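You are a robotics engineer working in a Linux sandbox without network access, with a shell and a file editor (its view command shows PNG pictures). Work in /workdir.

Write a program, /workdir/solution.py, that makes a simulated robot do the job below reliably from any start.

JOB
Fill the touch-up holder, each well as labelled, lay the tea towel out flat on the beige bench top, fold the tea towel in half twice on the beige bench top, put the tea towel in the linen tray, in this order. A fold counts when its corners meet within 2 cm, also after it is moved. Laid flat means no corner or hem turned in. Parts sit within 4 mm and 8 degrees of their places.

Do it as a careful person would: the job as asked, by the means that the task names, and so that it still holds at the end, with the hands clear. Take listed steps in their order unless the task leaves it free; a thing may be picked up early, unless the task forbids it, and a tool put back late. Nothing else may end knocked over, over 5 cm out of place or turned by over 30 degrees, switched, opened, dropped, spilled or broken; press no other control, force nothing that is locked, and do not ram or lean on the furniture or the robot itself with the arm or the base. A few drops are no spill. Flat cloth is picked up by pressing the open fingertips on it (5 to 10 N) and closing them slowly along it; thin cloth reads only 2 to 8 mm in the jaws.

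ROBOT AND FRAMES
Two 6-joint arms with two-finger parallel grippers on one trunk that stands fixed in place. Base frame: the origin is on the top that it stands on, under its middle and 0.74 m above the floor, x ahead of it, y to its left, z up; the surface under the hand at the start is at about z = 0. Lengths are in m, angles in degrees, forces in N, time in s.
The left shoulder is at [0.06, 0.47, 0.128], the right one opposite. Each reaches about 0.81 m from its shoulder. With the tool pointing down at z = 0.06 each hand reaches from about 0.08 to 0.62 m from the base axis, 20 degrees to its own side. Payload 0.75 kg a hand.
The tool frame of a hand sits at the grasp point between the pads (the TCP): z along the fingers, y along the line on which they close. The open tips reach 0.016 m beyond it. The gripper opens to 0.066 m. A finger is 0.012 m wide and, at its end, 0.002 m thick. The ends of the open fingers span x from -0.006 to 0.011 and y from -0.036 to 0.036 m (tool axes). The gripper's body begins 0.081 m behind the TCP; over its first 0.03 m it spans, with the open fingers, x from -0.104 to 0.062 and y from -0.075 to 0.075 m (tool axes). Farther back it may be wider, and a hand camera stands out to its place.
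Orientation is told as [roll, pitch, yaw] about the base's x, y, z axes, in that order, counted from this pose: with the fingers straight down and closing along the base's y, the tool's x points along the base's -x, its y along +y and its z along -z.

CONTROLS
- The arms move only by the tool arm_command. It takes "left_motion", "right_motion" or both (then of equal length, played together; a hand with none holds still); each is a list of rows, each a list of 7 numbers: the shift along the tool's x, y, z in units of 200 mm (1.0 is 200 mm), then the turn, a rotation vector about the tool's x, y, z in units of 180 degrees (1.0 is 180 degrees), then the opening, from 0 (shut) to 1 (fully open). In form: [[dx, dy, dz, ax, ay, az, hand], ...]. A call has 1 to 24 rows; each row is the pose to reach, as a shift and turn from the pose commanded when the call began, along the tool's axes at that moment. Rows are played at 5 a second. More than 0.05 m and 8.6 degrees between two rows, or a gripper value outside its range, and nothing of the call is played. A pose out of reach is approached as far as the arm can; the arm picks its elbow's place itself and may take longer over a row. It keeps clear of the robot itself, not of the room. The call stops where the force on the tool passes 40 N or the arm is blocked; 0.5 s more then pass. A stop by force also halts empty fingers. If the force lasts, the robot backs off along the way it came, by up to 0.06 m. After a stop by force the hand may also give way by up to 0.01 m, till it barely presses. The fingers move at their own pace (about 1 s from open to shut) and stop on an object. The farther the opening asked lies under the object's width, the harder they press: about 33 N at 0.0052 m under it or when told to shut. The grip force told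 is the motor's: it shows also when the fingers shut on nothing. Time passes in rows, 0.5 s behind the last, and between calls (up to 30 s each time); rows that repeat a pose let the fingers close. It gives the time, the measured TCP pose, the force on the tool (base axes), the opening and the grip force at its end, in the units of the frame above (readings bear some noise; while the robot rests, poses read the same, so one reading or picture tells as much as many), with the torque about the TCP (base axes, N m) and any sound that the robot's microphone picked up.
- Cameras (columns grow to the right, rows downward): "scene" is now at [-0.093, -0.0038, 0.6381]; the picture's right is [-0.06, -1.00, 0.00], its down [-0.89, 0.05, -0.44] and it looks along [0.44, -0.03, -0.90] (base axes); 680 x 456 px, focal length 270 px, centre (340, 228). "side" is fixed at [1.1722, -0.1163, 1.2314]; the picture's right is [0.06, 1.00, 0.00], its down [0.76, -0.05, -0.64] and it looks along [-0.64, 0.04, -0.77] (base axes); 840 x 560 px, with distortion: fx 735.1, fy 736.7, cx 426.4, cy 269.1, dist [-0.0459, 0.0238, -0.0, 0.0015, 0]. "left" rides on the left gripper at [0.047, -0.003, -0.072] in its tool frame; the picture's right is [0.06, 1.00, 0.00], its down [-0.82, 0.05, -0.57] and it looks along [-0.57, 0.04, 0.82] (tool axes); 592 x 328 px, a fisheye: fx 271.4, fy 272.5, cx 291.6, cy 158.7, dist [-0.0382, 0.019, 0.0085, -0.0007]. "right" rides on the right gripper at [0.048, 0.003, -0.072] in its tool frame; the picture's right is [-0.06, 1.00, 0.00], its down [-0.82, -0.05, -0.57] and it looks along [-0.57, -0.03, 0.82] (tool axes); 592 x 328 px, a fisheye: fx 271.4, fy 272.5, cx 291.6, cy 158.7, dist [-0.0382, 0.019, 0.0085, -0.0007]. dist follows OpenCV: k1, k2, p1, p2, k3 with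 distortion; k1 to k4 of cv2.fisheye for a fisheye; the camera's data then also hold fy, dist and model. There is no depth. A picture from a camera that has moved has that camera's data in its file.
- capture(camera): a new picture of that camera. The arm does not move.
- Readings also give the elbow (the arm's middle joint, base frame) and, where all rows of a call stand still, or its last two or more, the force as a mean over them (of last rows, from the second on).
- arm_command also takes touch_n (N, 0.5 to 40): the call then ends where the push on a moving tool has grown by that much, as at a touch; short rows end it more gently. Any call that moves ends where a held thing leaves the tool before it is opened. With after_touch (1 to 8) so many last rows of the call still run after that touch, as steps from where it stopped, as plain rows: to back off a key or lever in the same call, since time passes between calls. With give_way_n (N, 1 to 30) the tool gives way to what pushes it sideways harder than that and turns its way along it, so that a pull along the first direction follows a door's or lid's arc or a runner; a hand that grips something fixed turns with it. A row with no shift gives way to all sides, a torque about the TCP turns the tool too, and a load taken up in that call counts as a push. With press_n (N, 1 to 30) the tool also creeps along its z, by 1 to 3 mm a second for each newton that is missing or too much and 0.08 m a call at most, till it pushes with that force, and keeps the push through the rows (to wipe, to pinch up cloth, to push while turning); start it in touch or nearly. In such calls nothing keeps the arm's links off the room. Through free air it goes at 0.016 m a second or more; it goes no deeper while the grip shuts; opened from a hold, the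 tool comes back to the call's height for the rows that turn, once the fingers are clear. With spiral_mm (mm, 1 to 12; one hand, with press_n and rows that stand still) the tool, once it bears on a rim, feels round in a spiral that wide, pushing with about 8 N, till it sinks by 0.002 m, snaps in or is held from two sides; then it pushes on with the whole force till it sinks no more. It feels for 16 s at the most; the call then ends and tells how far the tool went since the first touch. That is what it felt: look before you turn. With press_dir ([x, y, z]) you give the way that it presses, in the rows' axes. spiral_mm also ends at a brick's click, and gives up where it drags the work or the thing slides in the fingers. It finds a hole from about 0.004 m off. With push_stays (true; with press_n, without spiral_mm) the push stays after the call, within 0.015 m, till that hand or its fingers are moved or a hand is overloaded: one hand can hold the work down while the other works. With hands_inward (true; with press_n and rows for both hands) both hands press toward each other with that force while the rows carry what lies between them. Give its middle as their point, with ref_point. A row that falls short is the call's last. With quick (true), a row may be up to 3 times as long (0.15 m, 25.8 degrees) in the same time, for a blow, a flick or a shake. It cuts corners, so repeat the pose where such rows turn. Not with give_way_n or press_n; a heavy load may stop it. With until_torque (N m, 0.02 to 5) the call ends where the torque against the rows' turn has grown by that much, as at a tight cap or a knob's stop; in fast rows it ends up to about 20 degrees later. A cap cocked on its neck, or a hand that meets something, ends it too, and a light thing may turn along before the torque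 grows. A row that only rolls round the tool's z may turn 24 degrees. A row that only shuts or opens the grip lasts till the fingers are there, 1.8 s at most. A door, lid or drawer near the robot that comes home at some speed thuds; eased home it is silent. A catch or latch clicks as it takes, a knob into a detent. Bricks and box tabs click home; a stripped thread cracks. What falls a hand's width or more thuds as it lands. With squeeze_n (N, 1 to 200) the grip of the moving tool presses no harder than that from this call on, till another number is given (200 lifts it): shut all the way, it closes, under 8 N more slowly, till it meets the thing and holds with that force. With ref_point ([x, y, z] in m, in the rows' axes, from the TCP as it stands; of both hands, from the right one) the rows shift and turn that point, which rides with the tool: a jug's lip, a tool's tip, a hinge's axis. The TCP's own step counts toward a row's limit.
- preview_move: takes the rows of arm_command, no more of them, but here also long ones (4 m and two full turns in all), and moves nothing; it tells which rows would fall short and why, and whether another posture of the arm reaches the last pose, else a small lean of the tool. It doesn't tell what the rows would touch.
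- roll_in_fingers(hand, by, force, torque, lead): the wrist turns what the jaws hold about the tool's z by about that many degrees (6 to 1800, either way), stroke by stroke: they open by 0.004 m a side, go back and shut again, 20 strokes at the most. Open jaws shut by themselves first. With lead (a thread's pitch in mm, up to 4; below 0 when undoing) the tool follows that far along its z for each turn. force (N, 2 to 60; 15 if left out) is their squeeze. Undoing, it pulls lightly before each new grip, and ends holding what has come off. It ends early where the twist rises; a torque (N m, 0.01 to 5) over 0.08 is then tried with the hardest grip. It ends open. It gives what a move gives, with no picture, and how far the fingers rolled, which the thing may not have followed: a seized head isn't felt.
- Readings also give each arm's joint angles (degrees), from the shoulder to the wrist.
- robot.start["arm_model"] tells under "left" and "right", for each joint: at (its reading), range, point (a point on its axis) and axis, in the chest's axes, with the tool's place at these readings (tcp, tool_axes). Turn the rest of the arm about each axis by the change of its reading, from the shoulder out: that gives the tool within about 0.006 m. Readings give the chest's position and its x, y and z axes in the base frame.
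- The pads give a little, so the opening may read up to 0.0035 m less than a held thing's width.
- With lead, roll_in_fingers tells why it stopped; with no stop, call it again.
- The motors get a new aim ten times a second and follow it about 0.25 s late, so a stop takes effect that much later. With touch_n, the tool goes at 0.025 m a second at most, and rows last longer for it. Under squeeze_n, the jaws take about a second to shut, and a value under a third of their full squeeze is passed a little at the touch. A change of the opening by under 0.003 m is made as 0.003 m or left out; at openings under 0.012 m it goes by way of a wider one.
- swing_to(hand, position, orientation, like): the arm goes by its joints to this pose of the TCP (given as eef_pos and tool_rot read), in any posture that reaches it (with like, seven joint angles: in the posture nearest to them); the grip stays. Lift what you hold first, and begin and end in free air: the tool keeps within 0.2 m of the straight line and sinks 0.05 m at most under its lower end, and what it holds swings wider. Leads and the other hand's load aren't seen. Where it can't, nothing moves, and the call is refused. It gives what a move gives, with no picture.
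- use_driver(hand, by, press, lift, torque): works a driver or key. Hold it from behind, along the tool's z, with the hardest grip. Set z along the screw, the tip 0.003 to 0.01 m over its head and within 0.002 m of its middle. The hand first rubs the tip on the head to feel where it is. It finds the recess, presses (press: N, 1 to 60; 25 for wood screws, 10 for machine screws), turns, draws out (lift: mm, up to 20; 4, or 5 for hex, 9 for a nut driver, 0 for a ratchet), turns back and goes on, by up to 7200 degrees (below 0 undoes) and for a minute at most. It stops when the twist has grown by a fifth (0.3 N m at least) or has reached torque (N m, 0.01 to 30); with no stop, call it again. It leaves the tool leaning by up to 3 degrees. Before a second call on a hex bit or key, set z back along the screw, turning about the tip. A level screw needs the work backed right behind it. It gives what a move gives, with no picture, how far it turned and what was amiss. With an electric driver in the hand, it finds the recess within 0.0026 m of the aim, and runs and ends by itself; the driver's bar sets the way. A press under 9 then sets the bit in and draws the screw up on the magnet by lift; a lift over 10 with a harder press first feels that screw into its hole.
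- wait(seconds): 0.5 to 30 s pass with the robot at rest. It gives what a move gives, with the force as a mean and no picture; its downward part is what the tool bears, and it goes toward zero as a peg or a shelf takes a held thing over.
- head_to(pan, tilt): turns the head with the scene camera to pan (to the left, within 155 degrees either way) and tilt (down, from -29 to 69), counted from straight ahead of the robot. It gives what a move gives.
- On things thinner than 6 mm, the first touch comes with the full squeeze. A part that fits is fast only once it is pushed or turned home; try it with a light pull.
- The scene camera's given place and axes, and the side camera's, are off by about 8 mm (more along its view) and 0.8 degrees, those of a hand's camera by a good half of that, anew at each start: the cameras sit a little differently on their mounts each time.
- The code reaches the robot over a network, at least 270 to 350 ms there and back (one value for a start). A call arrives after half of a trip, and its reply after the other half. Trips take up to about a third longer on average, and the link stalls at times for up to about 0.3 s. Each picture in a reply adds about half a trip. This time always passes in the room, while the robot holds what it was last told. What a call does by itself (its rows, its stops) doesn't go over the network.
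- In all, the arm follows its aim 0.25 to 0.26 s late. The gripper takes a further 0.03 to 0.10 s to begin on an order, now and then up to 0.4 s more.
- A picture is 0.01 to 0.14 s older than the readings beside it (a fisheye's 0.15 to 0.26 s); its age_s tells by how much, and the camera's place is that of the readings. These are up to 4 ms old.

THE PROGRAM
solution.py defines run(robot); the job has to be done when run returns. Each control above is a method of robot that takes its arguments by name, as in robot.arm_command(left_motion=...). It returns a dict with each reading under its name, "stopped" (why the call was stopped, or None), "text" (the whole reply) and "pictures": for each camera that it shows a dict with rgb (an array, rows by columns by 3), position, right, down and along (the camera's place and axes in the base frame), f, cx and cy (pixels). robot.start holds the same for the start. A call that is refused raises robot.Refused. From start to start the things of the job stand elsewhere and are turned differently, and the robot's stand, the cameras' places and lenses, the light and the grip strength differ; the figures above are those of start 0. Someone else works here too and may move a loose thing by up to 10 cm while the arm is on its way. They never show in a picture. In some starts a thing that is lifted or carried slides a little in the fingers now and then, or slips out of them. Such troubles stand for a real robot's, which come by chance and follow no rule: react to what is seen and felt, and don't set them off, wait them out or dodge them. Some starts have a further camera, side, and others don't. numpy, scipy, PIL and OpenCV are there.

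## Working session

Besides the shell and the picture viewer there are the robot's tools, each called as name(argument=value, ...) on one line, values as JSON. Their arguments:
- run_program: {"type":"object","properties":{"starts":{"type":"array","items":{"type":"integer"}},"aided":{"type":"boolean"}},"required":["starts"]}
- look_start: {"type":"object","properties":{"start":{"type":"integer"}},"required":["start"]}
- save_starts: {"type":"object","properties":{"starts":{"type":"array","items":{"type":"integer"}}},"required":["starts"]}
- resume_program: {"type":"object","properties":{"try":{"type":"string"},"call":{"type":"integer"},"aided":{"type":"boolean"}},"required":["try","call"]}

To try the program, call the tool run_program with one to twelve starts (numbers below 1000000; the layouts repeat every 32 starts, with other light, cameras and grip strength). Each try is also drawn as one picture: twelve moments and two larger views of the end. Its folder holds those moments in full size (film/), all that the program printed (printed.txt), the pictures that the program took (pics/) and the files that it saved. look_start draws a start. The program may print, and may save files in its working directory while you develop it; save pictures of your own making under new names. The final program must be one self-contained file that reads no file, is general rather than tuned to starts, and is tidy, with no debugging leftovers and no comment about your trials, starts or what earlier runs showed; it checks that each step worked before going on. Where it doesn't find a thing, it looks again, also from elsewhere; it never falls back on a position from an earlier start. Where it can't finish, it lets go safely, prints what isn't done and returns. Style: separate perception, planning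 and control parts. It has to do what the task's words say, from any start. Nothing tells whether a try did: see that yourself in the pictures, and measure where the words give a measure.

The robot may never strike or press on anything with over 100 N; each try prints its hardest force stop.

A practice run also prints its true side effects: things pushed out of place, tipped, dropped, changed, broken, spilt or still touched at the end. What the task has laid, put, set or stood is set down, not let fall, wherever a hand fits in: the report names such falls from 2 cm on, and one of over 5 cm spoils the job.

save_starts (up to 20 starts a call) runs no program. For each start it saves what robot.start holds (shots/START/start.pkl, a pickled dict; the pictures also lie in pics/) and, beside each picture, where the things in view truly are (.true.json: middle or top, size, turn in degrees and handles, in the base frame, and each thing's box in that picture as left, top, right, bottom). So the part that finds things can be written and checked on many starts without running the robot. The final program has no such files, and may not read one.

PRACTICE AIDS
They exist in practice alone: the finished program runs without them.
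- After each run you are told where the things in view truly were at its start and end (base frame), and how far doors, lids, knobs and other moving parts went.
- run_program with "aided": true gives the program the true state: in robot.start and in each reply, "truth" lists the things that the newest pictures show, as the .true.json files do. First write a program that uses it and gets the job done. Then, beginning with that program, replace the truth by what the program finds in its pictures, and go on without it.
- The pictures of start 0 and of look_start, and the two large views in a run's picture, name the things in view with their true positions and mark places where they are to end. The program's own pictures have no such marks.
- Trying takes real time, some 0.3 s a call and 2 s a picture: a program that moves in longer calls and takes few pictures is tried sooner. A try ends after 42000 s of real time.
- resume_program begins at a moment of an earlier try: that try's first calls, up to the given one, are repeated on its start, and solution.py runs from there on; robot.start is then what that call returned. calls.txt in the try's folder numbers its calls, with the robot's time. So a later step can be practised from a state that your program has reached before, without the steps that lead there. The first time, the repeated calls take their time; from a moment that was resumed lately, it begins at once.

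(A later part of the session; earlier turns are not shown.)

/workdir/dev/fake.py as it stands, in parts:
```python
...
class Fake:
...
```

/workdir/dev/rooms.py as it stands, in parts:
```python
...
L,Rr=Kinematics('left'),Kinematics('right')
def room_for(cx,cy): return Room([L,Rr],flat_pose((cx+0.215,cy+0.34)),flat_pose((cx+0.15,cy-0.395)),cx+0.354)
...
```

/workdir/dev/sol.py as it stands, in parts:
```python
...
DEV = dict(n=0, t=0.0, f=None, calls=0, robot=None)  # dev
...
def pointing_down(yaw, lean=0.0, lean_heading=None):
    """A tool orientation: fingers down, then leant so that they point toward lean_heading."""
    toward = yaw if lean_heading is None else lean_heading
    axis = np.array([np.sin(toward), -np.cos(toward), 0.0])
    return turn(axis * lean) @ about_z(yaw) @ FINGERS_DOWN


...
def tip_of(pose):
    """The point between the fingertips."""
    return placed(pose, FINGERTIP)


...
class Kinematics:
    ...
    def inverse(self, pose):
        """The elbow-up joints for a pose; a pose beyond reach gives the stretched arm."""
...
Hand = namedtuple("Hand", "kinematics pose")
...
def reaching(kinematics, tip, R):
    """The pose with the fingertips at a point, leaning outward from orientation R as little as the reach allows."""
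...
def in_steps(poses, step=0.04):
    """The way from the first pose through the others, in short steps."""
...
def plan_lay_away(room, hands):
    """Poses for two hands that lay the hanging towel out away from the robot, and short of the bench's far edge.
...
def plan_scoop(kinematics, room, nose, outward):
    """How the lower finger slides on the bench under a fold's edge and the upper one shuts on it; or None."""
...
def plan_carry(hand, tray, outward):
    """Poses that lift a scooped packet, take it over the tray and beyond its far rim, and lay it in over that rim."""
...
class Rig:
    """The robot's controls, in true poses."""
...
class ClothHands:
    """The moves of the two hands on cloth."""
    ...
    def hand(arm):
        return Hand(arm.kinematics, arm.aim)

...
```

```bash
cd /workdir && cat build.py && cat dev/fake.py | head -80 && cat dev/t116.py && head -34 src/00_head.py
```

```text
import sys,glob,re
mode=sys.argv[1] if len(sys.argv)>1 else 'dev'
txt=''.join(open(f).read() for f in sorted(glob.glob('/workdir/src/*.py')))
if mode=='release':
    txt=''.join(l for l in txt.splitlines(True) if not l.rstrip().endswith('# dev'))
    open('/workdir/solution.py','w').write(txt)
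else:
    open('/workdir/dev/sol.py','w').write(txt)
    if mode!='lib':
        if len(sys.argv)>2: txt+='\n\n'+open(sys.argv[2]).read()
        open('/workdir/solution.py','w').write(txt)
compile(txt,'solution.py','exec')
print('built',mode,len(txt.splitlines()),'lines')
from rooms import *
import sol
class Fake:
    class Refused(Exception): pass
    def __init__(s,poses):
        s.k=dict(left=L,right=Rr); s.p=dict(zip(s.k,poses)); s.g=dict(left=0.002,right=0.002); s.start=s.reply(); s.n=0
    def reply(s):
        r=dict(stopped=None)
        for a,k in s.k.items():
            p=s.p[a]; r.update({a+'_eef_pos':p.p,a+'_tool_rot':Rotation.from_matrix(p.R@FINGERS_DOWN).as_euler('xyz',degrees=True),a+'_joint angles':k.to_readings(k.inverse(p)),a+'_finger_gap':s.g[a],a+'_contact_force':[0,0,8],a+'_ft_torque':[0,0,0]})
        return r
    def arm_command(s,**kw):
        json.dumps(kw)
        for a in s.k:
            rows=kw.get(a+'_motion')
            if rows:
                b=q=s.p[a]
                for r in rows:
                    n=compose(b,Pose(np.array(r[:3])*0.2,turn(np.array(r[3:6])*np.pi))); assert length(n.p-q.p)<0.05 and length(turn_between(q.R,n.R))<np.radians(8.6); q=n
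                s.p[a]=q; s.g[a]=max(0.002,r[6]*FULL_GAP); print(a,len(rows),tip_of(q).round(3),q.R[:,2].round(2),round(s.g[a],3))
        return s.reply()
    def swing_to(s,**kw): json.dumps(kw); return s.reply()
if __name__=='__main__':
    room=room_for(0.21,-0.12)
    ps=[reaching(k,np.array([0.492,room.lane+side*0.181,0.038]),pointing_down(side*np.pi/4-side*np.pi/2)) for k,side in ((L,1),(Rr,-1))]
    rig=Rig(Fake(ps)); DEV['robot']=None; h=ClothHands(rig); h.room=room
    h.spill_corners({arm: plan_release(room, Hand(arm.kinematics, arm.pose), unit(FORWARD + side * LEFTWARD)) for arm, side in zip(rig.arms, (1, -1))})
    h.park(*rig.arms)
from t112 import *
from multiprocessing import Pool
def one(item):
    s,f=item; _,th=start(s%32); v,stock=prepared(f,th); out=[]
    for astray in (set(),{KN['primer pot'],KN['cavity paint pot']}):
        stock.astray=astray; found=stock.find(v)
        for k in KINDS:
            if k not in found or found[k][1]<=0.35: out.append((s,len(astray),k.name,'missing'))
            elif length(found[k][0].p[:2]-th[k.name]['centre'][:2])>0.014 or not stands(found[k][0]): out.append((s,len(astray),k.name,found[k][0].p.round(3),stands(found[k][0]),round(found[k][1],2),th[k.name]['centre']))
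    return out
if __name__=='__main__':
    cv2.setNumThreads(1)
    for o in Pool(2).map(one,pickle.load(open('/workdir/tmp/first_scenes.pkl','rb')).items()):
        for x in o: print(x)
"""Fill the touch-up holder, lay the tea towel flat, fold it twice and put it in the linen tray.

The file has five parts: geometry, perception, planning, control and the job itself.
Lengths are in metres and angles in radians unless a name or a call says degrees.
"""
import contextlib
import copy
import functools
import itertools
import re
from collections import defaultdict, namedtuple

import cv2
import numpy as np
from scipy import ndimage
from scipy.optimize import least_squares
from scipy.spatial import cKDTree
from scipy.spatial.transform import Rotation
import os, pickle, sys, time  # dev
np.set_printoptions(suppress=True, precision=4, linewidth=200, legacy='1.25')  # dev
DEV = dict(n=0, t=0.0, f=None, calls=0, robot=None)  # dev
def log(*a):  # dev
    if DEV['f'] is None: DEV['f'] = open('log.txt', 'a') if DEV['robot'] else sys.stdout  # dev
    print('[%d %.0f]' % (DEV['calls'], DEV['t']), *[x.item() if isinstance(x, np.generic) else x for x in a], file=DEV['f'], flush=True)  # dev
def dump(name, obj):  # dev
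    if DEV['robot']: pickle.dump(obj, open('d%04d_%s.pkl' % (DEV['calls'], name), 'wb'))  # dev
def show(name, rgb):  # dev
    if DEV['robot']: cv2.imwrite('v%04d_%s.jpg' % (DEV['calls'], name), np.ascontiguousarray(rgb[..., ::-1]))  # dev
def show_edges(name, view):  # dev
    im = np.where(view.blocked[..., None] > 0, view.rgb // 2 + np.uint8([40, 0, 0]), view.rgb).astype(np.uint8)  # dev
    im = cv2.resize(im, None, fx=2, fy=2, interpolation=cv2.INTER_CUBIC)  # dev
    for (u, v), ok in zip(*DEV['edges']): cv2.circle(im, (int((u * 2 + .5) * 8), int((v * 2 + .5) * 8)), 8, (0, 255, 0) if ok else (255, 0, 0), -1, shift=3)  # dev
    show(name, im); return im  # dev
def view_state(v): return {k: (tuple(x) if isinstance(x, Pose) else x) for k, x in vars(v).items() if k != 'colour'}  # dev
```

```bash
cd /workdir && sed -n 425,616p src/52_towel.py
```

```text
        self.hands.slide({arm: plan_slide(arm.kinematics, now, goal, contact, stretch)
                          for arm, contact in contacts.items()}, 2)
        self.rumpled = False

    def judge(self, slab, size, tolerance):
        """The slab if it has this size, or else None; each rejection allows more for the camera's own error."""
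        if (np.abs(slab.size - size) < tolerance + 0.002 * self.rejections).all():
            return slab
        log('REJECT')  # dev
        print(f"The layers do not lie on each other: the piece measures {slab.size[0]:.3f} by {slab.size[1]:.3f} m.")
        self.rejections += 1
        return None

    def inspect_strip(self, rough):
        """The once-folded towel's outline if its halves lie on each other, or else None."""
        cloth = self.watch.from_above(self.rig.left, rough, 0.28, 0.005)
        if cloth.area < 0.02:
            return None
        slab = cloth.slab().facing(FORWARD)
        show('strip', draw_cloth(cloth, slab=slab, marks=corners())); tell('strip'); log('  size', (slab.size * 1000).round(), 'shortfall %.0f' % (slab.shortfall * 1000), 'turn %.1f' % np.degrees(wrap(heading(slab.along), np.pi)), slab.centre)  # dev
        return self.judge(slab, STRIP_SIZE, STRIP_TOLERANCE)

    def inspect_packet(self, rough, in_tray):
        """The twice-folded towel's outline if its layers lie on each other, or else None."""
        cloth = self.watch.from_above(self.rig.right, rough, 0.30, in_tray * TRAY_FLOOR + 0.008)
        if cloth.area < 0.01:
            return None
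        slab = cloth.slab().facing(FORWARD)
        show('packet', draw_cloth(cloth, slab=slab, marks=corners())); tell('packet'); log('  size', (slab.size * 1000).round(), 'shortfall %.0f' % (slab.shortfall * 1000), 'turn %.1f' % np.degrees(heading(slab.along)), slab.centre)  # dev
        return self.judge(slab, PACKET_SIZE + in_tray * SPREAD_IN_TRAY, PACKET_TOLERANCE + in_tray * 0.004)

    def put_in_tray(self, slab):
        """Scoops the packet up by its fold and lays it in the tray, or first slides it to where that can be done."""
        hands, arm = self.hands, self.rig.right
        outward = -slab.along
        scoop = plan_scoop(arm.kinematics, hands.room, slab.place(-1, 0) + 0.005 * left_of(slab.along), outward)
        if scoop is None:
            goal = flat_pose((0.27 + PACKET_SIZE[0] / 2, hands.room.lane - 0.06), heading(slab.along))
            hands.slide({arm: plan_slide(arm.kinematics, slab.pose(), goal, np.zeros(2))}, 3)
            return
        self.watch.measure_tray(arm)
        hands.scoop(arm, scoop)
        log('  scooped', arm.gap)  # dev
        if arm.gap < 0.003:
            hands.slip_off(arm)
            raise Trouble("the folded towel was not taken by all its layers")
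        hold = hands.hand(arm)._replace(pose=arm.pose)
        plan = plan_carry(hold, hands.room.tray, outward)
        hands.carry({arm: in_steps([arm.aim] + plan.lift)}, 0.1, rest=3)
        hands.carry({arm: in_steps([arm.aim, plan.over])}, 0.12, rest=1)
        side_shot(self.rig, 'carry')  # dev
        self.watch.note_tray(self.rig.overview(bare_bench=False))
        plan = plan_carry(hold, hands.room.tray, outward)
        hands.carry({arm: in_steps([arm.aim, plan.beyond])}, 0.08, rest=4)
        hands.lay({arm: plan.lay})
        side_shot(self.rig, 'in_tray')  # dev
        hands.slip_off(arm)


# ======================================================================================
# The job as a whole
# ======================================================================================

TOWEL_STEPS = ["laying the towel flat and folding it", "folding the towel again", "putting the towel in the tray"]


class TowelJob:
    """Looks how far the towel has got, takes the next step, and starts over if the folds are spoilt."""

    STEPS = 45

    def __init__(self, rig, stock):
        self.rig, self.hands = rig, ClothHands(rig)
        self.watch = Watch(rig, stock, self.hands)
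        self.spreading = Spreading(rig, self.hands, self.watch)
        self.folding = Folding(rig, self.hands, self.watch)
        self.folds = self.second_tries = 0

    def run(self):
        holder = None
        for _ in range(self.STEPS):
            if DEV['t'] > DEV.get('cap', 1e9) + 300 * self.folds: raise Trouble('cap')  # dev
            try:
                with reckoning():
                    if holder:
                        self.folds = 0
                        self.spreading.open_up(holder)
                    self.hands.clear_away()
                    if self.step(self.watch.survey()):
                        return self.hands.clear_away()
                holder = None
            except Trouble as trouble:
                log('TROUBLE', trouble); side_shot(self.rig, 'trouble')  # dev
                print(f"Taking the towel anew, as {trouble}.")
                holder = trouble.arm if isinstance(trouble, Dangling) else None
                if not holder:
                    self.let_go()
        raise Trouble("no tries are left")

    def undone(self):
        return TOWEL_STEPS[self.folds:]

    def let_go(self):
        with contextlib.suppress(Trouble), reckoning():
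            self.hands.give_up_hold()

    def withdraw(self):
        """Lets go of the towel and takes the hands to the sides."""
        self.let_go()
        with contextlib.suppress(Trouble), reckoning():
            self.hands.clear_away()

    def step(self, cloth):
        """Takes one step; true if the job is found done."""
        slab = cloth.slab()
        show('survey', draw_cloth(cloth, cloth.tips(), slab)); tell('STEP folds %d' % self.folds); log('  head size', (slab.size * 1000).round(), 'shortfall %.0f' % (slab.shortfall * 1000), 'area %.3f' % cloth.area, slab.centre, 'lane %.3f' % self.hands.room.lane)  # dev
        if (np.abs(slab.size - [TOWEL_SIZE, STRIP_SIZE, PACKET_SIZE][self.folds]) > 0.035).any():
            self.folds = 0
            self.spreading.advance(cloth, long_hems(cloth))
        elif self.folds == 0:
            self.fold_if_flat(cloth, slab)
        elif self.folds == 1:
            self.fold_again(slab)
        else:
            return self.stow(slab)
        return False

    def fold_if_flat(self, cloth, rough):
        hems = long_hems(cloth)
        plain_fault = rough.shortfall > 0.045 and len({hem.far for hem in hems}) == 2
        if plain_fault or abs(rough.along[1]) < 0.9 or (hems and cloth.area < 0.09):
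            return self.spreading.advance(cloth, hems)
        near_left, near_right, far_right, far_left = tips = self.watch.corners_of(rough.facing(LEFTWARD))
        tell('inspect')  # dev
        ends = (near_left.p + far_left.p) / 2, (near_right.p + far_right.p) / 2
        plan = self.folding.plan(FIRST_FOLD, *ends) if lies_flat(tips) else None
        if plan is None:
            self.hands.park(*self.rig.arms)
            self.spreading.mend(cloth, hems, tips)
        else:
            print("The towel lies flat; folding it.")
            self.folding.fold(FIRST_FOLD, plan)
            self.folds, self.second_tries = 1, 0

    def fold_again(self, rough):
        if self.second_tries == 3:
            self.folds = 0
            return
        if abs(rough.along[0]) < 0.97 or self.folding.rumpled:
            return self.folding.turn_strip(rough)
        self.second_tries += 1
        slab = self.folding.inspect_strip(rough)
        plan = slab and self.folding.plan(SECOND_FOLD, slab.place(0, 1), slab.place(0, -1))
        if slab is None:
            self.folds = 0
        elif plan is None:
            self.folding.turn_strip(slab)
        else:
            print("The first fold is even; folding again.")
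            self.folding.fold(SECOND_FOLD, plan)
            self.folds = 2

    def stow(self, rough):
        in_tray = self.hands.room.in_tray(rough.centre)
        slab = self.folding.inspect_packet(rough, in_tray)
        if slab is None or (in_tray and not self.hands.room.in_tray(slab.corners()).all()):
            self.folds = 0
        elif in_tray:
            return True
        else:
            print("The second fold is even; taking the towel to the tray.")
            self.folding.put_in_tray(slab)
        return False


def run(robot):
    rig, stage = Rig(robot), None
    try:
        with reckoning():
            stage = Filling(rig, *set_up(rig))
            dump('cal', dict(arms=[(a.kinematics.joint_errors, tuple(a.mount)) for a in rig.arms], head_mount=tuple(rig.head_mount), holder=tuple(stage.stock.holder), bench=stage.stock.bench))  # dev
            stage.run()
            log('FILLED')  # dev
            stage = TowelJob(rig, stage.stock)
            stage.run()
        log('DONE'); side_shot(rig, 'end')  # dev
        print("Done: the holder is filled, and the towel lies folded twice in the tray.")
    except Trouble as trouble:
        if stage:
            stage.withdraw()
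        undone = stage.undone() if stage else ["filling the holder"] + TOWEL_STEPS
        print(f"Stopped, as {trouble}. Not done: {', '.join(undone)}.")
```

```bash
cd /workdir && python3 build.py lib && cd dev && cat rooms.py | head -30; cat > t130.py <<'EOF'
from fake import *
room=room_for(0.21,-0.12)
print(room.far_edge, room.lane, room.tray.p)
ps=[reaching(k,np.array([0.2,room.lane+side*0.181,0.262]),pointing_down(side*np.pi/4-side*np.pi/2)) for k,side in ((L,1),(Rr,-1))]
rig=Rig(Fake(ps)); DEV['robot']=None; h=ClothHands(rig); h.room=room
r=plan_lay_away(room,[h.hand(a) for a in rig.arms])
print([tip_of(p).round(3) for p in r[0]])
out=np.array([-1.,0])
sc=plan_scoop(Rr,room,np.array([0.27,room.lane-0.06]),out)
print(sc is not None)
hold=Hand(Rr,sc[2])
pl=plan_carry(hold,room.tray,out)
print([tip_of(p).round(3) for p in pl.lift],tip_of(pl.over),tip_of(pl.beyond),[tip_of(p).round(3) for p in pl.lay])
print(len(in_steps([pl.lift[-1],pl.over])),len(in_steps([pl.over,pl.beyond])))
print(Rr.inverse(pl.over))
EOF
python3 t130.py
```

```text
built lib 3363 lines
from util import *
L,Rr=Kinematics('left'),Kinematics('right')
def room_for(cx,cy): return Room([L,Rr],flat_pose((cx+0.215,cy+0.34)),flat_pose((cx+0.15,cy-0.395)),cx+0.354)
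LAY=[(0.26,-0.07),(0.21,-0.12),(0.26,-0.12),(0.26,-0.02),(0.21,-0.07),(0.21,-0.02)]
0.564 -0.13824999999999998 [ 0.36  -0.515  0.   ]
[array([0.2  , 0.043, 0.262]), array([0.251, 0.043, 0.2  ]), array([0.347, 0.043, 0.145]), array([0.415, 0.043, 0.09 ]), array([0.463, 0.043, 0.052]), array([0.482, 0.043, 0.038])]
True
[array([ 0.292, -0.198,  0.025]), array([ 0.322, -0.198,  0.12 ]), array([ 0.382, -0.198,  0.197]), array([ 0.402, -0.198,  0.272])] [ 0.39  -0.515  0.272] [ 0.5535 -0.515   0.272 ] [array([ 0.554, -0.515,  0.209]), array([ 0.488, -0.515,  0.209]), array([ 0.453, -0.515,  0.194]), array([ 0.423, -0.515,  0.159]), array([ 0.401, -0.515,  0.125]), array([ 0.368, -0.515,  0.102]), array([ 0.308, -0.515,  0.056]), array([ 0.272, -0.515,  0.022])]
8 5
[-0.1631 -0.3439  1.7756  0.0627  1.331  -1.7371]
```

```bash
cd /workdir/dev && time timeout 500 python3 t116.py 2>&1 | tail -20
```

```text
(11, 2, 'cavity paint pot', array([0.41 , 0.476, 0.018]), False, 0.47, [0.371, 0.443, 0.03])
(40, 2, 'primer pot', array([0.337, 0.451, 0.016]), False, 0.36, [0.285, 0.392, 0.03])
(43, 2, 'cavity paint pot', array([0.408, 0.477, 0.018]), False, 0.47, [0.371, 0.443, 0.03])
(42, 2, 'cavity paint pot', array([0.302, 0.403, 0.018]), False, 0.41, [0.275, 0.372, 0.03])
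(75, 2, 'cavity paint pot', array([0.407, 0.474, 0.018]), False, 0.5, [0.371, 0.443, 0.03])
(85, 2, 'primer pot', array([0.384, 0.392, 0.016]), False, 0.53, [0.322, 0.346, 0.03])
(88, 2, 'cavity paint pot', array([0.316, 0.494, 0.018]), False, 0.48, [0.286, 0.458, 0.03])
(101, 2, 'cavity paint pot', array([0.21 , 0.422, 0.018]), False, 0.46, [0.185, 0.39, 0.03])
(102, 2, 'primer pot', array([0.343, 0.181, 0.016]), False, 0.6, [0.274, 0.161, 0.03])
(104, 2, 'primer pot', 'missing')
(106, 2, 'cavity paint pot', array([0.301, 0.407, 0.018]), False, 0.4, [0.275, 0.372, 0.03])
(107, 2, 'cavity paint pot', array([0.407, 0.478, 0.018]), False, 0.52, [0.371, 0.443, 0.03])
(109, 2, 'primer pot', array([0.245, 0.402, 0.016]), False, 0.38, [0.228, 0.45, 0.03])
real	3m37.864s
user	7m3.555s
sys	0m2.143s
```

```bash
cd /workdir && python3 build.py release && python3 dev/unused.py; awk 'length>120' solution.py | wc -l; grep -n "dev\b\|DEV\|log(\|show(\|tell(\|side_shot" solution.py | head; cp solution.py tmp/release_b.py; rm -rf tmp/src_b; cp -r src tmp/src_b; python3 -c "import solution"; rm -rf __pycache__
```

```text
built release 3229 lines
once []
[]
blank runs 0
0
365:    light = np.log((colours.sum(axis=-1) + 1) / np.sum(colour))
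366:    off = (light - np.clip(light, np.log(darkest), np.log(brightest))) / 0.12
483:    shade = np.log(cv2.GaussianBlur(view.rgb.astype(np.float32).mean(axis=2), (0, 0), 0.8) + 10)
1181:    light = np.log(colours.sum(axis=-1) + 30)
```

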